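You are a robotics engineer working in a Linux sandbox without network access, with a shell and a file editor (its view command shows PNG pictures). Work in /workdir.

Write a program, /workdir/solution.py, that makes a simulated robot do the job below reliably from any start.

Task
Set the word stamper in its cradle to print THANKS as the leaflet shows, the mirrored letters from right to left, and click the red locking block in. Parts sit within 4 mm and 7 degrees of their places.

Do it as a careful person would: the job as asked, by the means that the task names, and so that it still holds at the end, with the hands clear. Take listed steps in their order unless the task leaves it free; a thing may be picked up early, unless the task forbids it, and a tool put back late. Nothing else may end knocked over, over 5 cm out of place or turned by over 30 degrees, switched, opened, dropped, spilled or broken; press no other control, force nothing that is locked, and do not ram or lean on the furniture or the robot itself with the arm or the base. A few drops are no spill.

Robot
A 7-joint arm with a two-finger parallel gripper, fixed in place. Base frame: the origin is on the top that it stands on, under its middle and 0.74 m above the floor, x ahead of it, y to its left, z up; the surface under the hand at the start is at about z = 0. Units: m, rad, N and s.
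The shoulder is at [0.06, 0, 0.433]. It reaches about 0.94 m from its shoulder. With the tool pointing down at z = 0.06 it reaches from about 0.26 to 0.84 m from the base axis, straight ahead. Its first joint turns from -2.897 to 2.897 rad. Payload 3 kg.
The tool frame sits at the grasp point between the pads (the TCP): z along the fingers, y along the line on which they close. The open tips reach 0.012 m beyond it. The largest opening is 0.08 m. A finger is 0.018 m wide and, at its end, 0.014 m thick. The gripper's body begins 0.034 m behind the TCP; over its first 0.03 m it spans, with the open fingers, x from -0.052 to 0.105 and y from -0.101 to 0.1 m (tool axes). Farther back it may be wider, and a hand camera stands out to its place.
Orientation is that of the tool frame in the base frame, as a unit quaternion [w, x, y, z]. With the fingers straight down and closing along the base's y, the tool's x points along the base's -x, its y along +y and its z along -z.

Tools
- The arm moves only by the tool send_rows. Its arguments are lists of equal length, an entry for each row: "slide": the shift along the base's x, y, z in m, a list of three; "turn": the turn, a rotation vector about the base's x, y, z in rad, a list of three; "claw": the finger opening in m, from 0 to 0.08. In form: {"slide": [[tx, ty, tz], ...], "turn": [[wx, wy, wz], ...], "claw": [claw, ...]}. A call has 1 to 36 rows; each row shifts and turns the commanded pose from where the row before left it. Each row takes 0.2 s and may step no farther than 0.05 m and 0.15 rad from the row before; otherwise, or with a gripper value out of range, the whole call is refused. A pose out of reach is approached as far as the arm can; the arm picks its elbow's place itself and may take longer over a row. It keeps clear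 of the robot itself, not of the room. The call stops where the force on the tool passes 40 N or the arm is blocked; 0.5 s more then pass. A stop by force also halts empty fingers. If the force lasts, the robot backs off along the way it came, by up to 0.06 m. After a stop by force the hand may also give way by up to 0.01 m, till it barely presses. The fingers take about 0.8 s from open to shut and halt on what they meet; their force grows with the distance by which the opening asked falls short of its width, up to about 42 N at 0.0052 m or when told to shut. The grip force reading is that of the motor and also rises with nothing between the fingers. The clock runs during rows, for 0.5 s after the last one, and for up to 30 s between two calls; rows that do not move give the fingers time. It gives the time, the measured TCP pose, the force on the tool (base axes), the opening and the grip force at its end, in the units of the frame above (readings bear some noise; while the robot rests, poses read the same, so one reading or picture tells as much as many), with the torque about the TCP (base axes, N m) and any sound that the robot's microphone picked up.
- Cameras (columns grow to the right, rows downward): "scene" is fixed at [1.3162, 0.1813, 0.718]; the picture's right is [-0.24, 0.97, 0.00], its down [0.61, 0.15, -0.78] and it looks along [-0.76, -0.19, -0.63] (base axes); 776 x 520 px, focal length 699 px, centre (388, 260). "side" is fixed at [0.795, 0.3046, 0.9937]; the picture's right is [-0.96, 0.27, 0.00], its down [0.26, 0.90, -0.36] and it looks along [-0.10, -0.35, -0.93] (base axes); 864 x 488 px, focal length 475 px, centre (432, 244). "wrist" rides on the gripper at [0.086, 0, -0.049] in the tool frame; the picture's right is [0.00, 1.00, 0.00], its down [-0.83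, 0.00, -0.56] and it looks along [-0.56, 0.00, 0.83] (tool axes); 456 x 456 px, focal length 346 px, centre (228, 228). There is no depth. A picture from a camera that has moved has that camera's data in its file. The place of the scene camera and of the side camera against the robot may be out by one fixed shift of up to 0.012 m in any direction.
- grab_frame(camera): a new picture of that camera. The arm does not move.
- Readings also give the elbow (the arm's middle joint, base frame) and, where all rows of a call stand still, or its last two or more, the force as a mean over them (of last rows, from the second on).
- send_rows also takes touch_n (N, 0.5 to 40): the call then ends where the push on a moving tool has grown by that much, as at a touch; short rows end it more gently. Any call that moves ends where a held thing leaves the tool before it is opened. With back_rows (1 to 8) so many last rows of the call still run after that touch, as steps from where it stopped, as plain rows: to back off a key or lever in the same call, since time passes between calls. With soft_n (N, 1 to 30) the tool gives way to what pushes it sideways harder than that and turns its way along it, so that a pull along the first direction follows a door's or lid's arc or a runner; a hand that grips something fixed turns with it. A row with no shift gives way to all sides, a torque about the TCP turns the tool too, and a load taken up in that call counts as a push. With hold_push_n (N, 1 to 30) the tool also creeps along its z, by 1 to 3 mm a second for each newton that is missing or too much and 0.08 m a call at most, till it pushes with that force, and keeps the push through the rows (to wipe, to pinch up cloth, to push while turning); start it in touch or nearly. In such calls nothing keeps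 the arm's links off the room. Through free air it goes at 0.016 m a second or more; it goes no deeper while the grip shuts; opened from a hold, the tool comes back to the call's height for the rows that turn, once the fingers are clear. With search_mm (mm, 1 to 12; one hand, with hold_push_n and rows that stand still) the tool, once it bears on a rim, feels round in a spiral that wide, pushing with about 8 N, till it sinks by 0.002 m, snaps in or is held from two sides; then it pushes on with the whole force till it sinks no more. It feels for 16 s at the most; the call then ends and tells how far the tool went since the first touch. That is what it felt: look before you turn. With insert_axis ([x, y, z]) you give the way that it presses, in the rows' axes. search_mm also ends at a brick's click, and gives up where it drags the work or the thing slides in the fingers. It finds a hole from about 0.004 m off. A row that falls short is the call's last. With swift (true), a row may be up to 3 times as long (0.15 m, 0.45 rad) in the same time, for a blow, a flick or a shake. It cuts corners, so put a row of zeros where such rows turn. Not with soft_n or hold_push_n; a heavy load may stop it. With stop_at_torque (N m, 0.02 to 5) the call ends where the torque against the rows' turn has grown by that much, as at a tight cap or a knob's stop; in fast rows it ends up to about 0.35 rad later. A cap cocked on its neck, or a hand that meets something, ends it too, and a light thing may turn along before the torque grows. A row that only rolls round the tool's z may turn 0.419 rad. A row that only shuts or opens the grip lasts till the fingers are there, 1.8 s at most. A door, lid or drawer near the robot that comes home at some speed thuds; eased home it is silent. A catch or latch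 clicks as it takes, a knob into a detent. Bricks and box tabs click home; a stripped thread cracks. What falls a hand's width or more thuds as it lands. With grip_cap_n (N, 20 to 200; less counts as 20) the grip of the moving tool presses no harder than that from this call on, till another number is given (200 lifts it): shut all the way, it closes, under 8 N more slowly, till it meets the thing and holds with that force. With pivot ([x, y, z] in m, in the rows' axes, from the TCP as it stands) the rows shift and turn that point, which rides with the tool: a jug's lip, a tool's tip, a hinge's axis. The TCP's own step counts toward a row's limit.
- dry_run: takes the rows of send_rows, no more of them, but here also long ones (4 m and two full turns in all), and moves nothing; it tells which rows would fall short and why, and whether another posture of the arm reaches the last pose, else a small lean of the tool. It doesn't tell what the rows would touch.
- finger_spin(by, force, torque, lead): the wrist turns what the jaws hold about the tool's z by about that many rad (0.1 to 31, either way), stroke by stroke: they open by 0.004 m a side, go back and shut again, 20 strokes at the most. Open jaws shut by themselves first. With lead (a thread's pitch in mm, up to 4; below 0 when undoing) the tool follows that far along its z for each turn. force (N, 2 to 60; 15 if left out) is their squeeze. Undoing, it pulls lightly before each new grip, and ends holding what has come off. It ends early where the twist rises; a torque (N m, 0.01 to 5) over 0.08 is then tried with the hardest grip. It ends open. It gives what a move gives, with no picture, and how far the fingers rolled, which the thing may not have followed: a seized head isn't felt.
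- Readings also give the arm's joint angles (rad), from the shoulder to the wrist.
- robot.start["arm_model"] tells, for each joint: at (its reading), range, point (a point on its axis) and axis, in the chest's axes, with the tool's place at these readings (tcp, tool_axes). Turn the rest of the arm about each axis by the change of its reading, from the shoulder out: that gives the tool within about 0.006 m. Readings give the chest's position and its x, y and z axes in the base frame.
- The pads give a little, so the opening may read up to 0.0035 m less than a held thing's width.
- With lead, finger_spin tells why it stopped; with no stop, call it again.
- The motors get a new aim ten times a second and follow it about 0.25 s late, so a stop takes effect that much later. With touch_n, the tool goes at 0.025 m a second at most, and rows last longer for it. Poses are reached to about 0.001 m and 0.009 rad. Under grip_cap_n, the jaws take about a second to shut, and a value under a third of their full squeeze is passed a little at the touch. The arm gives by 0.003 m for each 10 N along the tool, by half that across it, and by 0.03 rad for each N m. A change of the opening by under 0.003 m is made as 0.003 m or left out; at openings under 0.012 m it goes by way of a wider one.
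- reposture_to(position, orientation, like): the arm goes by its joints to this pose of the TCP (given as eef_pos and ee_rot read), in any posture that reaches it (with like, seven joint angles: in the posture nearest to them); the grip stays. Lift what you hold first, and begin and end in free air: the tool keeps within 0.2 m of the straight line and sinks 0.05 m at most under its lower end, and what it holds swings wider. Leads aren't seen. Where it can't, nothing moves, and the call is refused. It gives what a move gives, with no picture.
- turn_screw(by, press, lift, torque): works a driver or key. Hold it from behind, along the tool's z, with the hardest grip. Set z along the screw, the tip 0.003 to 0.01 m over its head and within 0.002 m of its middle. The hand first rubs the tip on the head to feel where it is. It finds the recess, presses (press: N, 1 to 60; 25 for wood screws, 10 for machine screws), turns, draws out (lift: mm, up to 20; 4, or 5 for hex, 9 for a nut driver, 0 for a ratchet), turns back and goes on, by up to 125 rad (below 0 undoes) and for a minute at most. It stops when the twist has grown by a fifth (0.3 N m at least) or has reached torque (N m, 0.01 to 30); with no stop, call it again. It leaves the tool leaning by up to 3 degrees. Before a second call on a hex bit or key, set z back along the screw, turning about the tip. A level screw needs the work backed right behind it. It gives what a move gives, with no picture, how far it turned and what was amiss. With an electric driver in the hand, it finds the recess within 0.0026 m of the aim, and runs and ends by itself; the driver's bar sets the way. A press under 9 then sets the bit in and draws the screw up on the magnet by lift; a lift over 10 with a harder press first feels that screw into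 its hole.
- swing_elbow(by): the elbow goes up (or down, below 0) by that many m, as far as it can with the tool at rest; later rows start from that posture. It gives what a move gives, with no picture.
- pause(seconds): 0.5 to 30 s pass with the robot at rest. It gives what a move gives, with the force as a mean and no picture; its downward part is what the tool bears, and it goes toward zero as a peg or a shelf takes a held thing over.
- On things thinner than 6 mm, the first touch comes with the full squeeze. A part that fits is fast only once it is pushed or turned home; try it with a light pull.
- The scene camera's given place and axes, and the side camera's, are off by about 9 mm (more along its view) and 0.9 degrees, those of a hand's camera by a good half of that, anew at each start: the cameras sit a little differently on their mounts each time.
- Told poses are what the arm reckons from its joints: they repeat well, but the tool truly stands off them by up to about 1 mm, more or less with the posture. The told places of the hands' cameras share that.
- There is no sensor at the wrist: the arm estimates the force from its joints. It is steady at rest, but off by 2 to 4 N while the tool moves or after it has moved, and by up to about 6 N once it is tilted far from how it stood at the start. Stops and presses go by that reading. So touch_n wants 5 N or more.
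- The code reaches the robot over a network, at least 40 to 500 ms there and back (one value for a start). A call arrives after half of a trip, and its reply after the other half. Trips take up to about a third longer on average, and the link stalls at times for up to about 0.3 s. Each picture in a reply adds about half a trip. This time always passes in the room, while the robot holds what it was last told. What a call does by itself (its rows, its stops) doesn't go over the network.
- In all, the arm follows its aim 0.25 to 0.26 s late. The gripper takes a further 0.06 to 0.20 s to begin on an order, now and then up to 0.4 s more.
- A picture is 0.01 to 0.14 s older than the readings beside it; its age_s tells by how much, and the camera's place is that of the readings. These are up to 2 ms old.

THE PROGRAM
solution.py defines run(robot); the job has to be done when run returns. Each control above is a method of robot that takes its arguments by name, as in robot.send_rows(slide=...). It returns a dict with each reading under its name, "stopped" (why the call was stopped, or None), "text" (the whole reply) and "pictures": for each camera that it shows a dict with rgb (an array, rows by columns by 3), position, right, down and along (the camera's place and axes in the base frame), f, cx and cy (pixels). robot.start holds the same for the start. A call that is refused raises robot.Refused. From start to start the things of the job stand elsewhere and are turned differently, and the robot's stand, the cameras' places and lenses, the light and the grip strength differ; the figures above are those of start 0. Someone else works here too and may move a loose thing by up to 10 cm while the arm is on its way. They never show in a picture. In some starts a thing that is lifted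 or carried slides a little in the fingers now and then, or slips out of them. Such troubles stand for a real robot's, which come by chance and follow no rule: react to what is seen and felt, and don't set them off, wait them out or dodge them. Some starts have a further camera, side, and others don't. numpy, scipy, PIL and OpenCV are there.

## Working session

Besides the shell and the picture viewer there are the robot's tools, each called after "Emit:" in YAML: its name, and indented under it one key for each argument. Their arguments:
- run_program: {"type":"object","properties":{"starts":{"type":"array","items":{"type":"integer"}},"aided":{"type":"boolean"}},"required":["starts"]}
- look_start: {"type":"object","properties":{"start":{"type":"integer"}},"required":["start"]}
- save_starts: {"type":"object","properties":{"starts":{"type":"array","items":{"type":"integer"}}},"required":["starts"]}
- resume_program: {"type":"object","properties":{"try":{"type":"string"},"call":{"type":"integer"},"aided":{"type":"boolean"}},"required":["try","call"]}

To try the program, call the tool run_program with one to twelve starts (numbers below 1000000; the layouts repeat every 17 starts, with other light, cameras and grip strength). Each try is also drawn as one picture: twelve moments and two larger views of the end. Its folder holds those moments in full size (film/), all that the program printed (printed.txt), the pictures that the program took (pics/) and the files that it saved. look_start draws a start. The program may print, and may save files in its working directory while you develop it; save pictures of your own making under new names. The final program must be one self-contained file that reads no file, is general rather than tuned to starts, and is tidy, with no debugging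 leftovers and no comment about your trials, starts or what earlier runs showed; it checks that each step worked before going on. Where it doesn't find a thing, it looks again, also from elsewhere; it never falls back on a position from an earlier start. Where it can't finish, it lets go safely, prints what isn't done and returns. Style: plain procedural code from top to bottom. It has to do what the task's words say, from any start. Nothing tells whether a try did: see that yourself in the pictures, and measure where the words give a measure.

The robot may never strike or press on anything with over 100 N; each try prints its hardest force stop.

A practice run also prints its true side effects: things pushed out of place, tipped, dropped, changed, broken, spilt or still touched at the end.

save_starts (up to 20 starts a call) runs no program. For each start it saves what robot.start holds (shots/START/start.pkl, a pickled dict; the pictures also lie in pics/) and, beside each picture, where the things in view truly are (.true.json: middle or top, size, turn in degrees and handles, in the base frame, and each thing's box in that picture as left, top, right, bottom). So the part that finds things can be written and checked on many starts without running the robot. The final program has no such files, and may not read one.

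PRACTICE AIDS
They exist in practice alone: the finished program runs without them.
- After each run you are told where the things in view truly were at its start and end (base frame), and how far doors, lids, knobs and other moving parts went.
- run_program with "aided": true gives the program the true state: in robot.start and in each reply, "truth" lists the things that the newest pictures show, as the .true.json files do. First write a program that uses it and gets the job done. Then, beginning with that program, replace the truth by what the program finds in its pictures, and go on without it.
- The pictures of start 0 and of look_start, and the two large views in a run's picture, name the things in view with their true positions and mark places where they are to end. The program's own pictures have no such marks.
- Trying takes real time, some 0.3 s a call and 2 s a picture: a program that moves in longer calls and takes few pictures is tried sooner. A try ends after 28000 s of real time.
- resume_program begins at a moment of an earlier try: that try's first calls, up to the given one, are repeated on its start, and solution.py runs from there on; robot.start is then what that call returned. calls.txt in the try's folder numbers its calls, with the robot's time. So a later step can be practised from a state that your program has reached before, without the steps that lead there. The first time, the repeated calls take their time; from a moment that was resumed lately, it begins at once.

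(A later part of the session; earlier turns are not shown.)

```bash
cd /workdir; cat src/c_vision.py
```

```text
# ---------------------------------------------------------------- pictures and fitting

def prepare(shot, opening, tint):
    """A hand camera picture with the tool's pose, and its colours measured against the green of the bench (tint)."""
    axes = Rotation.from_matrix(np.stack([shot["right"], shot["down"], shot["along"]], 1)).as_matrix()
    rgb = shot["rgb"].astype(np.float32)
    lab = cv2.cvtColor(rgb / 255, cv2.COLOR_RGB2Lab) * np.float32([1, 1.5, 1.5])
    red, green, blue = cv2.split(np.log(cv2.GaussianBlur(rgb, (0, 0), 0.8) + 8))
    if tint is None:
        greenest = red - green < np.percentile(red - green, 40)
        tint = np.median((red - green)[greenest]), np.median((blue - green)[greenest])
    return SimpleNamespace(tool=rigid(axes, shot["position"]) @ inv(CAMERA), opening=opening, f=shot["f"],
                           centre=np.array([shot["cx"], shot["cy"]]) - 0.5, size=np.array(rgb.shape[1::-1]),
                           lab=cv2.GaussianBlur(lab, (0, 0), 0.6), grey=rgb.mean(2), tint=tint,
                           redness=red - green - tint[0], yellowness=green - blue + tint[1])


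def project(pic, mount, points):
    seen = apply(inv(pic.tool @ mount), points)
    return seen[..., :2] / np.maximum(seen[..., 2:], 1e-3) * pic.f + pic.centre


def on_plane(pic, mount, pixels, height):
    eye = pic.tool @ mount
    rays = np.insert((np.asarray(pixels, float) - pic.centre) / pic.f, 2, 1, axis=-1) @ eye[:3, :3].T
    return eye[:3, 3] + rays * (height - eye[2, 3]) / np.minimum(rays[..., 2:], -1e-3)


def sample(image, pixels, outside=0.0):
    grid = np.clip(pixels, -1e4, 1e4).astype(np.float32)
    return cv2.remap(image, grid, None, cv2.INTER_LINEAR, borderValue=(outside,) * 3)


def nearest_edges(pic, pixels, normal, span):
    """How far along the normal from each pixel the nearest strong edge lies, and how clear it is, from 0 to 1."""
    steps = np.arange(-span - 1, span + 1.01, 0.25)
    line = pixels[:, None] + steps[:, None] * normal[:, None]
    profile = sum(sample(pic.lab, np.clip(line + k * (normal[:, ::-1] * [1, -1])[:, None], 0, pic.size - 1))
                  for k in (-1.5, -0.5, 0.5, 1.5)) / 4
    strength = np.linalg.norm(profile[:, 6:] - profile[:, :-6], axis=2)
    steps = steps[3:-3]
    peak = (strength[:, 1:-1] >= strength[:, :-2]) & (strength[:, 1:-1] >= strength[:, 2:])
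    merit = peak * strength[:, 1:-1] * np.exp(-0.5 * (steps[1:-1] / span) ** 2)
    best, rows = merit.argmax(1) + 1, np.arange(len(pixels))
    before, top, after = (strength[rows, best + k] for k in (-1, 0, 1))
    offset = steps[best] + 0.25 * np.clip(0.5 * (before - after) / np.minimum(before - 2 * top + after, -1e-6), -1, 1)
    return offset, np.clip((top - 2) / 6, 0, 1) * peak.any(1)


def edge_terms(pic, mount, model, pose, span, cover=None):
    """Looks for the model's edges within span pixels of where the pose puts them.

    Gives the offsets in pixels, their weights, and their derivatives by a twist of the thing and of the camera.
    """
    in_camera = inv(pic.tool @ mount) @ pose
    eye = inv(in_camera)[:3, 3]
    sight = eye - model.points
    facing = np.einsum("nki,ni->nk", model.faces, sight) > 0
    outline = facing[:, 0] != facing[:, 1]
    corner = model.faces.sum(1)
    sideways = np.cross(sight, model.tangents)
    sideways *= np.sign((sideways * corner).sum(1))[:, None] / np.linalg.norm(sideways, axis=1)[:, None]
    points = model.points + model.bevel * (np.where(outline[:, None], sideways, corner / np.sqrt(2)) - corner)
    seen = apply(in_camera, points)
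    depth = np.maximum(seen[:, 2:], 1e-3)
    pixels = seen[:, :2] / depth * pic.f + pic.centre
    blockers = [solids(inv(pose) @ pic.tool, fingers(pic.opening)), solids(np.eye(4), model.walls)]
    keep = (pixels > 3).all(1) & (pixels < pic.size - 4).all(1) & (outline | (span <= 4))
    keep[keep] = ~hidden(model.points[keep], eye, joined(blockers))
    if cover is not None:
        keep[keep] = ~hidden(apply(pose, model.points[keep]), apply(pose, eye), cover)
    if keep.sum() < 10:
        return np.zeros(0), np.zeros(0), np.zeros((0, 6)), np.zeros((0, 6))
    points, seen, depth, pixels = points[keep], seen[keep], depth[keep], pixels[keep]
    plane = np.cross(seen, model.tangents[keep] @ in_camera[:3, :3].T)
    plane /= np.linalg.norm(plane[:, :2], axis=1)[:, None]
    offset, weight = nearest_edges(pic, pixels, plane[:, :2], span)
    pull = plane * pic.f / depth
    own = pull @ in_camera[:3, :3]
    return offset, weight, np.hstack([own, np.cross(points, own)]), -np.hstack([pull, np.cross(seen, pull)])


def robust_step(offset, weight, jacobian, span, slack, drift):
    """The step that best explains the offsets, with the sum of all steps held near zero within slack."""
    step = np.zeros(len(slack))
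    for scale in (1.0, 0.5, 0.25, 0.25):
        trust = weight / (1 + ((offset - jacobian @ step) / max(0.4, span * scale)) ** 2) / (3 + span ** 2 / 2)
        normal = jacobian.T @ (trust[:, None] * jacobian) + np.diag(slack ** -2.0)
        step = np.linalg.solve(normal, jacobian.T @ (trust * offset) - drift / slack ** 2)
    return step


ON_BENCH = np.array([20 * MM, 20 * MM, 0.05 * MM, 0.001, 0.001, 0.3])


def refine(pics, mount, model, pose, spans, slack=ON_BENCH, frame=np.eye(3), cover=None):
    """Moves the pose till the model's edges lie on the pictures' edges; slack is along the axes of frame.

    Gives the pose and the share of the edges that are found in place.
    """
    drift = np.zeros(6)
    for span in spans:
        terms = [edge_terms(pic, mount, model, pose, span, cover) for pic in pics]
        offset, weight, jacobian, _ = joined(terms)
        basis = np.kron(np.eye(2), pose[:3, :3].T @ frame)
        step = robust_step(offset, weight, jacobian @ basis, span, slack, drift)
        drift += step
        twist = basis @ step
        pose = pose @ rigid(twist[3:], twist[:3])
    misses = (offset - jacobian @ twist) / np.maximum(1, 0.35 * MM * np.linalg.norm(jacobian[:, :3], axis=1))
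    return pose, np.sum(np.exp(-misses ** 2 / 2) * np.minimum(1, 2 * weight)) / max(1, len(misses))


def best_of(fits):
    return max(fits, key=lambda fit: fit[1], default=(None, 0.0))


def silhouette(pic, mount, pose, parts, grow=0.0):
    mask = np.zeros(pic.grey.shape, np.uint8)
    for part in parts:
        pixels = project(pic, mount, apply(pose, corners(part + [[-grow], [grow]])))
        cv2.fillConvexPoly(mask, cv2.convexHull(np.int32(np.clip(pixels, -2e4, 2e4) * 16)), 1, shift=4)
    return mask > 0


def covered(pic, mount, boxes, grow):
    """The pixels in which these boxes, grown by that much, hide the bench."""
    coarse = np.indices(pic.size[::-1] // 3).transpose(1, 2, 0)[..., ::-1] * 3 + 1
    ground = on_plane(pic, mount, coarse.reshape(-1, 2), 0.0)
    mask = hidden(ground, (pic.tool @ mount)[:3, 3], (boxes[0], boxes[1], boxes[2] + grow))
    return cv2.resize(np.uint8(mask.reshape(coarse.shape[:2])), pic.size, interpolation=cv2.INTER_NEAREST) > 0


def in_view(pic, mount, points, cover):
    pixels = project(pic, mount, points)
    outside = (pixels < 1).any() or (pixels > pic.size - 2).any()
    return not (outside or hidden(points, (pic.tool @ mount)[:3, 3], cover).any())


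def scale_at(pic, mount, pose):
    """Pixels to the m at a pose."""
    return pic.f / distance(pic.tool @ mount, pose)


def steepness(pic, mount, point):
    """The cosine of the angle from straight down at which the camera sees a point."""
    sight = (pic.tool @ mount)[:3, 3] - point
    return sight[2] / np.linalg.norm(sight)


def spans_for(pic, mount, pose, doubt):
    """Narrowing search widths in pixels for a pose that may be out by doubt."""
    widest = max(2, doubt * scale_at(pic, mount, pose))
    return [int(round(span)) for span in np.geomspace(widest, 2, 4)] + [2]


def overlap(pic, mount, model, pose, evidence, reach):
    """Slides a thing over the bench by up to reach pixels till its silhouette covers the most evidence."""
    mask = silhouette(pic, mount, pose, model.parts)
    left, top, width, height = cv2.boundingRect(np.uint8(mask))
    if width == 0:
        return 0.0, pose
    field = np.pad(evidence, reach)[top:top + height + 2 * reach, left:left + width + 2 * reach]
    score = cv2.matchTemplate(field, np.float32(mask[top:top + height, left:left + width]), cv2.TM_CCORR)
    _, best, _, place = cv2.minMaxLoc(score)
    middle = apply(pose, model.parts[-1].mean(0))
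    moved = on_plane(pic, mount, project(pic, mount, middle) + place - reach, middle[2])
    return best, shifted(*(moved - middle)) @ pose


def blobs(mask, least, most=np.inf):
    """The connected patches of a mask whose size lies between these numbers of pixels, largest first."""
    count, labels, stats, _ = cv2.connectedComponentsWithStats(np.uint8(mask), connectivity=4)
    sizes = stats[:, cv2.CC_STAT_AREA]
    return [labels == k for k in np.argsort(-sizes) if k and least <= sizes[k] <= most]


def grown(mask, pixels):
    return cv2.dilate(np.uint8(mask), np.ones((2 * pixels + 1,) * 2, np.uint8)) > 0


def pixels_of(mask):
    return np.argwhere(mask)[:, ::-1].astype(float)


def footprint(pic, mount, mask, height):
    """Pose, length and width of the least rectangle round a patch that lies at this height."""
    ground = on_plane(pic, mount, cv2.convexHull(np.int32(pixels_of(mask)))[:, 0], height)
    (x, y), (a, b), turn = cv2.minAreaRect(np.float32(ground[:, :2]))
    return flat(x, y, (turn + 90 * (b > a)) * DEG), max(a, b), min(a, b)


def things_mask(pic):
    return cv2.morphologyEx(np.uint8(pic.redness > 0.2), cv2.MORPH_OPEN, np.ones((3, 3), np.uint8)) > 0


def evidence_for(pic, mask):
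    return np.float32(mask) - np.float32(pic.redness < 0.2)


def likeness(pic, mount, name, pose):
    """The edges that a picture shows on a held thing, laid on its body, as a model to follow it by."""
    body = [box(10.1, 12.1, (-12.8, 14.3))] if name in GLYPHS else MODELS[name].walls
    mask = silhouette(pic, mount, pose, body, 1 * MM) & ~silhouette(pic, mount, pic.tool, fingers(pic.opening), 0.7 * MM)
    slopes = np.stack([cv2.Sobel(cv2.GaussianBlur(pic.lab, (0, 0), 1), -1, *order) for order in ((1, 0), (0, 1))], 3)
    steepest = np.linalg.norm(slopes, axis=3).argmax(2)
    slope = np.take_along_axis(slopes, steepest[..., None, None], 2)[:, :, 0]
    mask &= cv2.Canny(*cv2.split(np.int16(slope * 10)), 70, 110, L2gradient=True) > 0
    pixels, normal = pixels_of(mask), slope[mask] / np.linalg.norm(slope[mask], axis=1)[:, None]
    if len(pixels) < 50:
        return MODELS[name]
    offset, weight = nearest_edges(pic, pixels, normal, 2)
    eye = inv(pose) @ pic.tool @ mount
    ends = apply(eye, np.insert((pixels + offset[:, None] * normal - pic.centre) / pic.f, 2, 1, axis=1))
    enter, leave = crossings(ends, eye[:3, 3], solids(np.eye(4), body))
    depth = np.where(leave - enter > -2.5 * MM, 1 - leave, np.inf).min(1)
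    keep = (weight > 0.4) & (np.abs(offset) < 1) & (depth < 1)
    sight = (ends - eye[:3, 3])[keep]
    return SimpleNamespace(points=eye[:3, 3] + sight * (depth[keep, None] - 0.1 * MM), faces=np.stack([-sight, sight], 1),
                           tangents=np.cross(np.insert(normal[keep], 2, 0, axis=1), UP) @ eye[:3, :3].T,
                           walls=MODELS[name].walls, bevel=0.0)
```

```bash
cd /workdir; cat src/d_find.py
```

```text
# ---------------------------------------------------------------- finding the things

LOOSE = np.array([15 * MM] * 3 + [0.03, 0.03, 0.1])


def find_cradle(pic, mount):
    brown = (pic.redness > 0.34) & (pic.yellowness < 0.35)
    for patch in blobs(cv2.morphologyEx(np.uint8(brown), cv2.MORPH_CLOSE, np.ones((5, 5), np.uint8)), 600):
        guess, length, width = footprint(pic, mount, patch, 0.012)
        if 0.14 < length < 0.2 and 0.06 < width < 0.1:
            pose, found = refine([pic], mount, CRADLE, guess, (6, 4, 3, 2, 2), LOOSE)
            if found > 0.55:
                return flat(*pose[:2, 3], heading(pose))
    return None


def sight_cradle(pic, mount, pose, rough):
    """The cradle's pose in the camera's frame, or None; rough, where the camera's place is hardly known yet."""
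    if rough:
        _, pose = overlap(pic, mount, CRADLE, pose, evidence_for(pic, pic.redness > 0.34), 50)
    pose, found = refine([pic], mount, CRADLE, pose, (12, 8, 6) * rough + (4, 3, 2, 2), LOOSE)
    return inv(pic.tool @ mount) @ pose if found > 0.58 else None


def calibrate(sightings, cradle):
    """The camera's place on the hand and the cradle's pose that best explain all (tool, cradle in camera) pairs.

    Also gives the misfit in m.
    """
    marks = corners(box(70, 28, (12, 30)))
    slack = np.array([8 * MM] * 3 + [0.012] * 3 + [20 * MM, 20 * MM, 1 * MM, 0.004, 0.004, 0.1])

    def unpack(x):
        return CAMERA @ rigid(x[3:6], x[:3]), cradle @ rigid(x[9:], x[6:9])

    def misfit(x):
        mount, pose = unpack(x)
        errors = []
        for tool, seen in sightings:
            told, shown = apply(inv(tool @ mount) @ pose, marks), apply(seen, marks)
            errors.append((told[:, :2] / told[:, 2:] - shown[:, :2] / shown[:, 2:]).ravel() / 0.004)
        return np.concatenate(errors + [x / slack])

    fit = least_squares(misfit, np.zeros(12), x_scale=slack, loss="soft_l1")
    return *unpack(fit.x), np.sqrt(np.mean(fit.fun[:-12] ** 2)) * 0.004 * 0.2


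def leaflet_guesses(pic, mount, cradle):
    """Where the leaflet's face may be, from the straight lower edge that the printed paper turns to the cradle."""
    bench = pic.redness < 0.2
    paper = things_mask(pic) & ~covered(pic, mount, solids(pic.tool, fingers(pic.opening)), 9 * MM)
    white = 1.5 * np.median(pic.grey[bench])
    paper = sum(patch for patch in blobs(paper, 1500) if np.median(pic.redness[patch]) < 0.38
                and np.percentile(pic.grey[patch], 80) > max(white, 1.25 * np.percentile(pic.grey[patch], 20)))
    ground = on_plane(pic, mount, pixels_of((paper > 0) & grown(bench, 1)), 0.0)
    most, guesses = 50, []
    for yaw in np.arange(0, 360, 0.5) * DEG:
        frame = flat(*cradle[:2, 3], yaw)
        local = apply(inv(frame), ground)
        counts, edges = np.histogram(local[:, 1], np.arange(0.1, 0.5, 2 * MM))
        line = edges[np.argmax(counts[1:] + counts[:-1]) + 1]
        along = np.sort(local[np.abs(local[:, 1] - line) < 2.5 * MM, 0])
        if len(along) > most and along[0] < 0.15 and along[-1] > -0.15:
            most = len(along)
            guesses = [frame @ shifted(x, line) @ LEAFLET_LEAN for x in (along[0] + 0.21, along[-1] - 0.21)]
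    return guesses


def find_leaflet(pics, mount, cradle):
    slack = np.array([20 * MM, 20 * MM, 1 * MM, 0.002, 0.002, 0.05])
    pose, found = best_of(refine(pics, mount, LEAFLET, guess, (12, 8, 6, 4, 3, 2), slack)
                          for pic in pics for guess in leaflet_guesses(pic, mount, cradle))
    dbg('leaflet', round(found, 2))
    return pose if found > 0.4 else None


def read_face(pic, mount, face, reach, names):
    """The best match of these glyphs within reach mm of a block's face: score, name and the block's pose."""
    y, x = np.mgrid[-11 - reach:12 + reach, -9 - reach:10 + reach] * MM
    patch = sample(pic.grey, project(pic, mount, apply(face, np.dstack([x, y, 0 * x]))))
    best = -1.0, None, None
    for name in names:
        _, score, _, place = cv2.minMaxLoc(cv2.matchTemplate(patch, GLYPHS[name], cv2.TM_CCOEFF_NORMED))
        if score > best[0]:
            best = score, name, face @ shifted(*(np.array(place) - reach) * MM) @ inv(GLYPH_FACE)
    return best


def find_letter(pic, mount, patch, cover):
    """Name and pose of a letter that stands face up in a patch of the picture."""
    height = LETTER.parts[0][1, 2] + GLYPH_FACE[2, 3]
    ground = on_plane(pic, mount, pixels_of(patch), height)
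    middle = ground.mean(0)
    if steepness(pic, mount, middle) < 0.66:
        return None, None
    reach = int(np.clip(np.linalg.norm(ground - middle, axis=1).max() / MM - 8, 6, 40))
    reads = [read_face(pic, mount, flat(*middle[:2], yaw, height), reach, GLYPHS) for yaw in np.arange(36) * 10 * DEG]
    score, name, pose = max(reads, key=lambda read: read[0])
    if score < 0.6 or not in_view(pic, mount, apply(pose @ GLYPH_FACE, corners(box(9, 11, 0))), cover):
        return None, None
    if scale_at(pic, mount, pose) * MM < 1.1:
        return (name, pose) if score > 0.72 else (None, None)
    pose, found = refine([pic], mount, LETTER, pose, spans_for(pic, mount, pose, 1.5 * MM), cover=cover)
    score, again, _ = read_face(pic, mount, pose @ GLYPH_FACE, 2, GLYPHS)
    return (name, pose) if found > 0.5 and score > 0.68 and again == name else (None, None)


def block_fits(pic, mount, name, patch, cover):
    """The poses in which a block may rest in a patch of the picture, each with how well its edges fit."""
    model, evidence, fits = MODELS[name], evidence_for(pic, patch), []
    for turn in ((0, np.pi / 2, 0), (np.pi / 2, 0, 0), (np.pi, 0, 0)):
        rest = resting(name, rigid(turn))
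        x, y, height = on_plane(pic, mount, pixels_of(patch).mean(0), rest[2, 3])
        reach = int(0.008 * scale_at(pic, mount, shifted(x, y, height))) + 1
        _, pose = max((overlap(pic, mount, model, flat(x, y, yaw * DEG) @ rest, evidence, reach)
                       for yaw in range(0, 180, 10)), key=lambda fit: fit[0])
        for guess in (pose, pose @ rigid(rest[2, :3] * np.pi / 2)):
            fits.append(refine([pic], mount, model, guess, spans_for(pic, mount, guess, 2 * MM), cover=cover))
    return fits


def inked(pics, mount, pose, cover):
    """The contrast on what would be a letter's face at this pose, from 0 to 1; middling where no picture shows it."""
    face = apply(pose, [(x * MM, y * MM, LETTER.parts[0][1, 2]) for x in range(-7, 8) for y in range(-9, 10)])
    contrasts = []
    for pic in pics:
        sight = (pic.tool @ mount)[:3, 3] - face.mean(0)
        if sight @ pose[:3, 2] > 0.3 * np.linalg.norm(sight) and in_view(pic, mount, face, cover):
            dark, light = np.percentile(sample(pic.grey, project(pic, mount, face[None])), (15, 90))
            contrasts.append(1 - dark / (light + 1))
    return np.mean(contrasts or [0.35])


def find_fallen(views, mount, name, cover):
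    """The pose of a letter that lies on a side or on its head, from (picture, patch) pairs, or None."""
    pics = [pic for pic, _ in views]
    guesses = [pose for pic, patch in views for pose, found in block_fits(pic, mount, name, patch, cover) if found > 0.4]
    fits = [refine(pics, mount, LETTER, guess, (4, 3, 2, 2), cover=cover) for guess in guesses]
    pose, score = best_of((pose @ turn, found + inked(pics, mount, pose @ turn, cover)) for pose, found in fits
                          for turn in HALF_TURNS if found > 0.45 and (pose @ turn)[2, 2] < 0.5)
    dbg('fallen', name, len(views), round(score, 2), pose is not None and (v6(pose), pose[:3, 2], inked(pics, mount, pose, cover)))
    return pose if score > 0.85 else None


def find_lump(pics, mount, name, frame, space, known):
    """Where, within a space, a block lies on or against other things: a level pose along its outline, or None.

    It fills the space that has its colour in all pictures, but for those in which known things hide that space.
    """
    grid = apply(frame, np.stack(np.meshgrid(*(np.arange(*extent, 2.5 * MM) for extent in space.T), indexing="ij"), 3))
    least, most = (0.72, np.inf) if name == "lock" else (0.2, 0.46)
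    colours = np.array([sample(np.float32((pic.redness > least) & (pic.redness < most) & (pic.yellowness < 0.38)),
                               project(pic, mount, grid.reshape(len(grid), -1, 3)), np.nan) for pic in pics])
    colours = colours.reshape(-1, *grid.shape[:3])
    likely = (colours > 0.3).sum(0) >= 2
    seen = ~np.array([hidden(grid[likely], (pic.tool @ mount)[:3, 3], joined([known, solids(pic.tool, fingers(pic.opening))]))
                      for pic in pics])
    filled = np.zeros(likely.shape)
    filled[likely] = ((seen & (colours[:, likely] > 0.3)).sum(0) >= 2) * 0.25 ** (seen & (colours[:, likely] <= 0.3)).sum(0)
    density = uniform_filter(filled, 7, mode="constant")
    middle = grid.reshape(-1, 3)[density.argmax()]
    dbg('perched', name, round(density.max(), 2), apply(inv(frame), middle) / MM, len(pics))
    if density.max() < 0.6:
        return None
    for _ in range(4):
        lump = grid[(filled > 0.5) & (density > 0.3) & (np.linalg.norm(grid - middle, axis=3) < 19 * MM)]
        middle = lump.mean(0)
    return flat(*middle[:2], cv2.minAreaRect(np.float32(lump[:, :2]))[2] * DEG, middle[2])


def find_channel(pic, mount, brass, cover):
    """The pose of the channel, standing on its handle, from the patch of brass that it shows."""
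    guess, length, _ = footprint(pic, mount, brass, 0.04)
    if not 0.09 < length < 0.2:
        return None
    evidence = evidence_for(pic, things_mask(pic))
    evidence[covered(pic, mount, cover, 3 * MM)] = 0
    reach = int((0.012 + max(0, 0.147 - length) / 2) * scale_at(pic, mount, guess))
    fits = []
    for end in (0, 180):
        _, pose = max((overlap(pic, mount, CHANNEL, guess @ flat(0, 0, (end + yaw) * DEG), evidence, reach)
                       for yaw in range(-12, 13, 3)), key=lambda fit: fit[0])
        spans = spans_for(pic, mount, pose, 2.5 * MM)
        fits += [refine([pic], mount, CHANNEL, pose @ shifted(x * MM), spans, cover=cover) for x in (-4, 0, 4)]
    pose, found = best_of(fit for fit in fits if shows_red(pic, mount, fit[0], RED_END))
    return pose if found > 0.45 else None


def shows_red(pic, mount, pose, face):
    """Whether most of a level face of a thing at this pose is red in the picture."""
    points = np.stack(np.meshgrid(*np.linspace(*face, 5).T), -1).reshape(1, -1, 3)
    return np.mean(sample(pic.redness, project(pic, mount, apply(pose, points))) > 0.85) > 0.3


def standing(cell, without=()):
    """The boxes of all things whose place is known, but for these; of the leaflet, and of the wall behind it."""
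    wall = apply(inv(cell.cradle) @ cell.leaflet, corners(LEAFLET.parts[0]))[:, 1].max() / MM
    groups = [solids(cell.cradle, CRADLE.walls + [box(1500, (wall, wall + 300), (0, 1500))]),
              solids(cell.leaflet, [box(213, (-4, 170), (-60, 302)), box((-700, -290), (-4, 170), (-60, 302))])]
    groups += [solids(pose, bulk(name)) for name, pose in cell.poses.items() if name not in without]
    return joined(groups)


def cover_in(cell, pic):
    """The boxes that may hide the bench in a picture: the fixed and the seated things, the fingers and their load."""
    cover = [standing(cell, cell.poses.keys() - cell.seated), solids(pic.tool, fingers(pic.opening))]
    if cell.held:
        cover.append(solids(pic.tool @ cell.in_hand, bulk(cell.held)))
    return joined(cover)


def take_stock(cell, pic):
    """Notes where the picture shows loose things on the bench.

    Gives their names, and the place and patch of all that is as large as a block but was not recognised.
    """
    mount, cover = cell.mount, cover_in(cell, pic)
    free = things_mask(pic) & ~covered(pic, mount, cover, 3 * MM)
    wanted = set(MODELS) - cell.seated - {cell.held}
    seen, strays = {}, []
    if "channel" in wanted:
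        brass = cv2.morphologyEx(np.uint8(free & (pic.yellowness > 0.4)), cv2.MORPH_CLOSE, np.ones((5, 5), np.uint8))
        for patch in blobs(brass, 300)[:2]:
            pose = find_channel(pic, mount, patch, cover)
            if pose is not None:
                seen["channel"] = pose
                free &= ~silhouette(pic, mount, pose, CHANNEL.parts, 3 * MM)
                break
        free &= ~grown(brass, 4)
    red = free & (pic.redness > 0.8)
    for patch in block_patches(pic, mount, red, 1500) if "lock" in wanted else ():
        pose, found = best_of(block_fits(pic, mount, "lock", patch, cover))
        if found > 0.6 and in_view(pic, mount, apply(pose, corners(box(10, 14, 14))).clip(min=(-2, -2, 0)), cover):
            seen["lock"] = nearest_like("lock", pose, cell.poses.get("lock", pose))
        else:
            strays.append(patch)
    queue = block_patches(pic, mount, free & ~grown(red, 3), 6000)
    while queue:
        patch = queue.pop()
        name, pose = find_letter(pic, mount, patch, cover)
        if name in wanted and name not in seen:
            seen[name] = pose
            queue += block_patches(pic, mount, patch & ~silhouette(pic, mount, pose, bulk(name), 2 * MM), 6000)
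        else:
            strays.append(patch)
    for name in (wanted & cell.poses.keys()) - seen.keys():
        if any(distance(pose, cell.poses[name]) < 12 * MM for pose in seen.values()):
            del cell.poses[name]
    cell.poses.update(seen)
    return set(seen), [(on_plane(pic, mount, pixels_of(patch).mean(0), 0.013), patch) for patch in strays]


def block_patches(pic, mount, mask, most):
    """The patches on the bench, within the arm's range, that are as large as a block and up to most square mm."""
    patches = []
    for patch in blobs(mask, 50):
        middle = shifted(*on_plane(pic, mount, pixels_of(patch).mean(0), 0.013))
        area, way = patch.sum() / (scale_at(pic, mount, middle) * MM) ** 2, distance(pic.tool @ mount, middle)
        near = way < 0.2 or way < 0.75 and steepness(pic, mount, middle[:3, 3]) > 0.55
        if 250 < area < most and near and 0.2 < np.hypot(*middle[:2, 3]) < 1.0:
            around = grown(np.pad(patch, 6), 6) & ~grown(np.pad(patch, 6), 3)
            if np.pad(pic.redness < 0.2, 6)[around].mean() > 0.4:
                patches.append(patch)
    return patches
```

```bash
cd /workdir; cat src/e_motion.py
```

```text
# ---------------------------------------------------------------- moving the arm

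SHOULDER = np.array([0.06, 0.0, 0.433])
UPPER_ARM, FOREARM = complex(0.316, 0.0825), complex(0.384, -0.0825)
WRIST_BEHIND, WRIST_ASIDE = 0.2068, 0.088
JOINT_LOW = np.array([-2.86, -1.72, -2.86, 0.10, -2.86, -0.57, -3.64])
JOINT_HIGH = np.array([2.86, 1.72, 2.86, 3.03, 2.86, 3.12, 2.07])
WRIST_MIDDLE = 45 * DEG


class Trouble(Exception):
    """The job can't be taken further."""


class Lost(Exception):
    """The thing in work has left the hand, or isn't where it was."""


def note(cell, reply):
    cell.reply = reply
    cell.sounds += [line for line in reply["text"].splitlines() if line.startswith("heard")]
    dbg('sound', cell.sounds[-1]) if 'heard' in reply["text"] else 0
    cell.tool = rigid(Rotation.from_quat(np.roll(reply["ee_rot"], -1)).as_matrix(), reply["eef_pos"])
    if cell.held and (reply["opening"] < 8 * MM or "left the tool" in (reply["stopped"] or "")):
        dbg('DROP', cell.held, v6(cell.tool), reply["time"], reply["opening"], (reply["stopped"] or "")[:60])
        cell.poses[cell.held] = resting(cell.held, cell.tool @ cell.in_hand)
        cell.held, cell.aim, cell.lock_tried = None, cell.tool, False
        raise Lost


def polar(pose):
    """A tool pose as bearing, radius and height about the first joint, two angles of lean, and the wrist's turn."""
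    x, y = pose[:2, 3] - SHOULDER[:2]
    bearing = np.arctan2(y, x)
    local = flat(0, 0, -bearing) @ pose @ inv(DOWN)
    axis = np.cross(UP, local[:3, 2])
    lean = axis / max(np.linalg.norm(axis), 1e-9) * np.arctan2(np.linalg.norm(axis), local[2, 2])
    return np.array([bearing, np.hypot(x, y), pose[2, 3], *lean[:2], wrap(heading(rigid(-lean) @ local), WRIST_MIDDLE)])


def from_polar(bearing, radius, height, lean_x=0.0, lean_y=0.0, turn=0.0):
    return flat(*SHOULDER[:2], bearing) @ rigid((lean_x, lean_y, 0), (radius, 0, height)) @ flat(0, 0, turn) @ DOWN


def posture(tool):
    """The arm's plain posture, elbow up, at a tool pose: joint angles, elbow, wrist and reach to spare; or None."""
    roll = np.linspace(JOINT_LOW[6], JOINT_HIGH[6], 400)
    aside = np.stack([-np.cos(roll), np.sin(roll), 0 * roll], 1) @ tool[:3, :3].T
    wrist = apply(tool, (0, 0, -WRIST_BEHIND)) - WRIST_ASIDE * aside - SHOULDER
    bearing = np.arctan2(wrist[:, 1], wrist[:, 0])
    outward = np.stack([np.cos(bearing), np.sin(bearing), 0 * roll], 1)
    target = wrist[:, 2] + 1j * np.hypot(wrist[:, 0], wrist[:, 1])
    upper, fore, span = abs(UPPER_ARM), abs(FOREARM), np.abs(target)
    bend = np.arccos(np.clip((upper ** 2 + span ** 2 - fore ** 2) / (2 * upper * span), -1, 1))
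    elbow = upper * np.exp(1j * (np.angle(target) - bend))
    shoulder_pitch, fore_pitch = np.angle(elbow / UPPER_ARM), np.angle((target - elbow) / FOREARM) % (2 * np.pi)
    along = np.cos(fore_pitch)[:, None] * UP + np.sin(fore_pitch)[:, None] * outward
    hinge, level = np.cross(aside, tool[:3, 2]), np.cross(UP, outward)
    joints = np.stack([bearing, shoulder_pitch, 0 * roll, fore_pitch - shoulder_pitch,
                       np.arctan2((np.cross(level, hinge) * along).sum(1), (level * hinge).sum(1)),
                       np.arctan2((along * aside).sum(1), along @ tool[:3, 2]), roll], 1)
    skew, spare = (along * hinge).sum(1), upper + fore - span
    fits = ((skew * np.roll(skew, 1) <= 0) & (spare > 2 * MM) & (np.abs(joints[:, 4]) < 1.9)
            & (joints > JOINT_LOW + 0.09).all(1) & (joints < JOINT_HIGH - 0.09).all(1))
    if not fits.any():
        return None
    k = np.argmin(np.where(fits, np.abs(joints[:, 4]), np.inf))
    return SimpleNamespace(joints=joints[k], elbow=SHOULDER + elbow[k].real * UP + elbow[k].imag * outward[k],
                           wrist=SHOULDER + wrist[k], spare=spare[k])


def in_reach(tool):
    return posture(tool) is not None


def raised(pose, height):
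    return shifted(z=height) @ pose


def backed(tool, way):
    return tool @ shifted(z=-way)


def arm_solids(arm):
    """Boxes round the forearm and the wrist, with room for the elbow to swing."""
    along = (arm.elbow - arm.wrist) / np.linalg.norm(arm.elbow - arm.wrist)
    side = np.cross(UP, arm.wrist - SHOULDER)
    side /= np.linalg.norm(side)
    return solids(rigid(np.stack([np.cross(side, along), side, along], 1), arm.wrist), [box(70, 100, (-60, 390))])


def clearance(tool, opening, others, load=None):
    """The least room round the arm, the hand and what it carries; below 0 also where the pose is out of reach."""
    arm = posture(tool)
    if arm is None:
        return -1.0
    middles, axes, half = boxes = joined([solids(tool, HAND + fingers(opening)), arm_solids(arm)])
    over_bench = (middles[:, 2] - (np.abs(axes[:, 2]) * half).sum(1)).min()
    if load is not None:
        boxes = joined([boxes, solids(tool @ load[0], load[1])])
    return min(gap(boxes, others), 4 * (over_bench - 1.2 * MM))


def load_of(cell):
    return (cell.in_hand, bulk(cell.held)) if cell.held else None


def straight(start, goal, step=0.02, turn=0.08):
    count = int(np.ceil(max(distance(start, goal) / step, angle_between(start, goal) / turn, 1)))
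    twist, shift = rotvec(goal @ inv(start)), goal[:3, 3] - start[:3, 3]
    return [rigid(rigid(twist * t)[:3, :3] @ start[:3, :3], start[:3, 3] + shift * t)
            for t in np.linspace(0, 1, count + 1)[1:]]


def route(start, goal, height, radius=0.5):
    """Poses up to a height, round the first joint and down; the wrist turns no nearer the robot than radius."""
    a, b = polar(start), polar(goal)
    stops = np.array([a, a, a, b, b, b])
    stops[1:5, 2] = np.maximum(stops[1:5, 2], height)
    if np.linalg.norm((a - b)[3:]) > 0.3:
        stops[2:4, 1] = np.maximum(stops[2:4, 1], radius)
    poses = []
    for p, q in zip(stops, stops[1:]):
        rows = max(distance(from_polar(*p), from_polar(*q)) / 0.028, np.linalg.norm((p - q)[[0, 3, 4, 5]]) / 0.09)
        poses += [from_polar(*(p + (q - p) * t)) for t in np.linspace(0, 1, int(np.ceil(rows - 1e-6)) + 1)[1:]]
    return poses or [goal]


def rows_for(poses, claw):
    return dict(slide=[(b[:3, 3] - a[:3, 3]).tolist() for a, b in zip(poses, poses[1:])],
                turn=[rotvec(b @ inv(a)).tolist() for a, b in zip(poses, poses[1:])], claw=[claw] * (len(poses) - 1))


def arm_can(cell, poses):
    """Whether the arm, from its present posture, can go through these poses."""
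    few = [poses[k] for k in np.unique(np.linspace(0, len(poses) - 1, 36).round().astype(int))]
    try:
        answer = cell.robot.dry_run(**rows_for([cell.aim] + few, cell.claw))
    except cell.robot.Refused:
        return False
    dbg('dry', answer["text"][:200]) if "fall short" in answer["text"] else 0
    return "fall short" not in answer["text"]


def follow(cell, poses, **options):
    """Sends the tool through these poses, one to a row. Gives False where it was stopped or fell short.

    Rows add to the arm's own aim, which it doesn't tell; cell.aim is kept near it by the poses at which it rests.
    """
    poses = [cell.aim] + poses
    for first in range(0, len(poses) - 1, 36):
        part = poses[first:first + 37]
        note(cell, cell.robot.send_rows(**rows_for(part, cell.claw), **options))
        cell.aim = part[-1]
        astray = distance(cell.tool, cell.aim) > 8 * MM or angle_between(cell.tool, cell.aim) > 0.06
        if cell.reply["stopped"] or astray and not options:
            dbg('short', (cell.reply["stopped"] or '')[:70], v6(inv(cell.aim) @ cell.tool), cell.reply["wrist_force"], cell.reply["joint angles"])
            cell.aim = cell.tool
            return False
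    if len(poses) > 2 and poses[-1] is poses[-2] and not options:
        share = 0.5 if distance(cell.tool, cell.aim) < 1.5 * MM else 0.9
        cell.aim = cell.aim @ rigid(rotvec(inv(cell.aim) @ cell.tool) / 2, (inv(cell.aim) @ cell.tool)[:3, 3] * share)
    return True


def move(cell, goal, step=0.015, **options):
    return follow(cell, straight(cell.aim, goal, step)[:-1] + [goal] * (1 if options else 2), **options)


def line_up(cell, goal, within):
    """Moves till the measured pose is within so many mm of the goal, along the tool's axes."""
    for _ in range(5):
        move(cell, goal, 0.008)
        dbg('   line', v6(inv(goal) @ cell.tool))
        if (np.abs((inv(goal) @ cell.tool)[:3, 3]) < np.array(within) * MM).all():
            break


def set_claw(cell, opening):
    if opening != cell.claw:
        cell.claw = opening
        follow(cell, [cell.aim])


def clear_route(cell, goal):
    """The lowest route to the goal on which the hand and its load touch nothing; if need be, it turns over the cradle."""
    others, load, opening = standing(cell, [cell.held]), load_of(cell), max(cell.claw, cell.reply["opening"])
    room = [min(10 * MM, clearance(pose, opening, others, load)) - 1 * MM for pose in (cell.aim, goal)]
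    hubs = [from_polar(polar(cell.cradle)[0], np.clip(radius, 0.45, 0.65), 0.2, *turns)
            for _, radius, _, *turns in map(polar, (cell.aim, goal))]
    for stops in ([cell.aim, goal], [cell.aim, *hubs, goal]):
        for height in (0.09, 0.115, 0.15, 0.22, 0.3, 0.4):
            poses = [pose for a, b in zip(stops, stops[1:]) for pose in route(a, b, height)]
            if all(clearance(pose, opening, others, load) > (min(room) if distance(pose, cell.aim) < 0.06 else room[1])
                   for pose in poses):
                return poses
    return None


def untwist(cell, goal):
    """High over the cradle, brings the arm into its plain posture, with the wrist turned as the goal needs it."""
    bearing, radius, height, *rest = polar(cell.aim)
    for stop in (from_polar(bearing, radius, max(height, 0.16), *rest), from_polar(polar(cell.cradle)[0], 0.58, 0.25, *rest)):
        poses = clear_route(cell, stop)
        if poses and arm_can(cell, poses):
            follow(cell, poses)
    home = from_polar(polar(cell.cradle)[0], 0.58, 0.3, turn=np.clip(polar(goal)[5], -1.7, 3.3))
    dbg('untwist', cell.reply["joint angles"])
    try:
        note(cell, cell.robot.reposture_to(position=home[:3, 3].tolist(), like=posture(home).joints.tolist(),
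                                           orientation=np.roll(Rotation.from_matrix(home[:3, :3]).as_quat(), 1).tolist()))
        cell.aim = cell.tool
    except cell.robot.Refused:
        pass


def raise_elbow(cell):
    if abs(cell.reply["joint angles"][2]) > 0.35:
        dbg('elbow', cell.reply["joint angles"], cell.reply["time"])
        try:
            note(cell, cell.robot.swing_elbow(by=0.2))
        except cell.robot.Refused:
            pass
        dbg('   ->', cell.reply["joint angles"], cell.reply["time"], v6(inv(cell.aim) @ cell.tool), cell.reply["stopped"])


def travel(cell, goal):
    """Takes the hand to a pose over all that stands on the bench. Gives False where it finds no way."""
    for attempt in range(3):
        if clearance(goal, max(cell.claw, cell.reply["opening"]), standing(cell, [cell.held]), load_of(cell)) < 0:
            return False
        poses = clear_route(cell, goal)
        if attempt or abs(cell.reply["joint angles"][4]) > 2.1 or poses is None:
            untwist(cell, goal)
            poses = clear_route(cell, goal)
        if poses and arm_can(cell, poses):
            eased = straight(([cell.aim] + poses)[-2], goal, 0.012, 0.04)[:-1]
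            if follow(cell, poses[:-1] + eased + [goal] * 2):
                raise_elbow(cell)
                return True
            if "force" in (cell.reply["stopped"] or ""):
                return False
        elif attempt:
            return False
    return False
```

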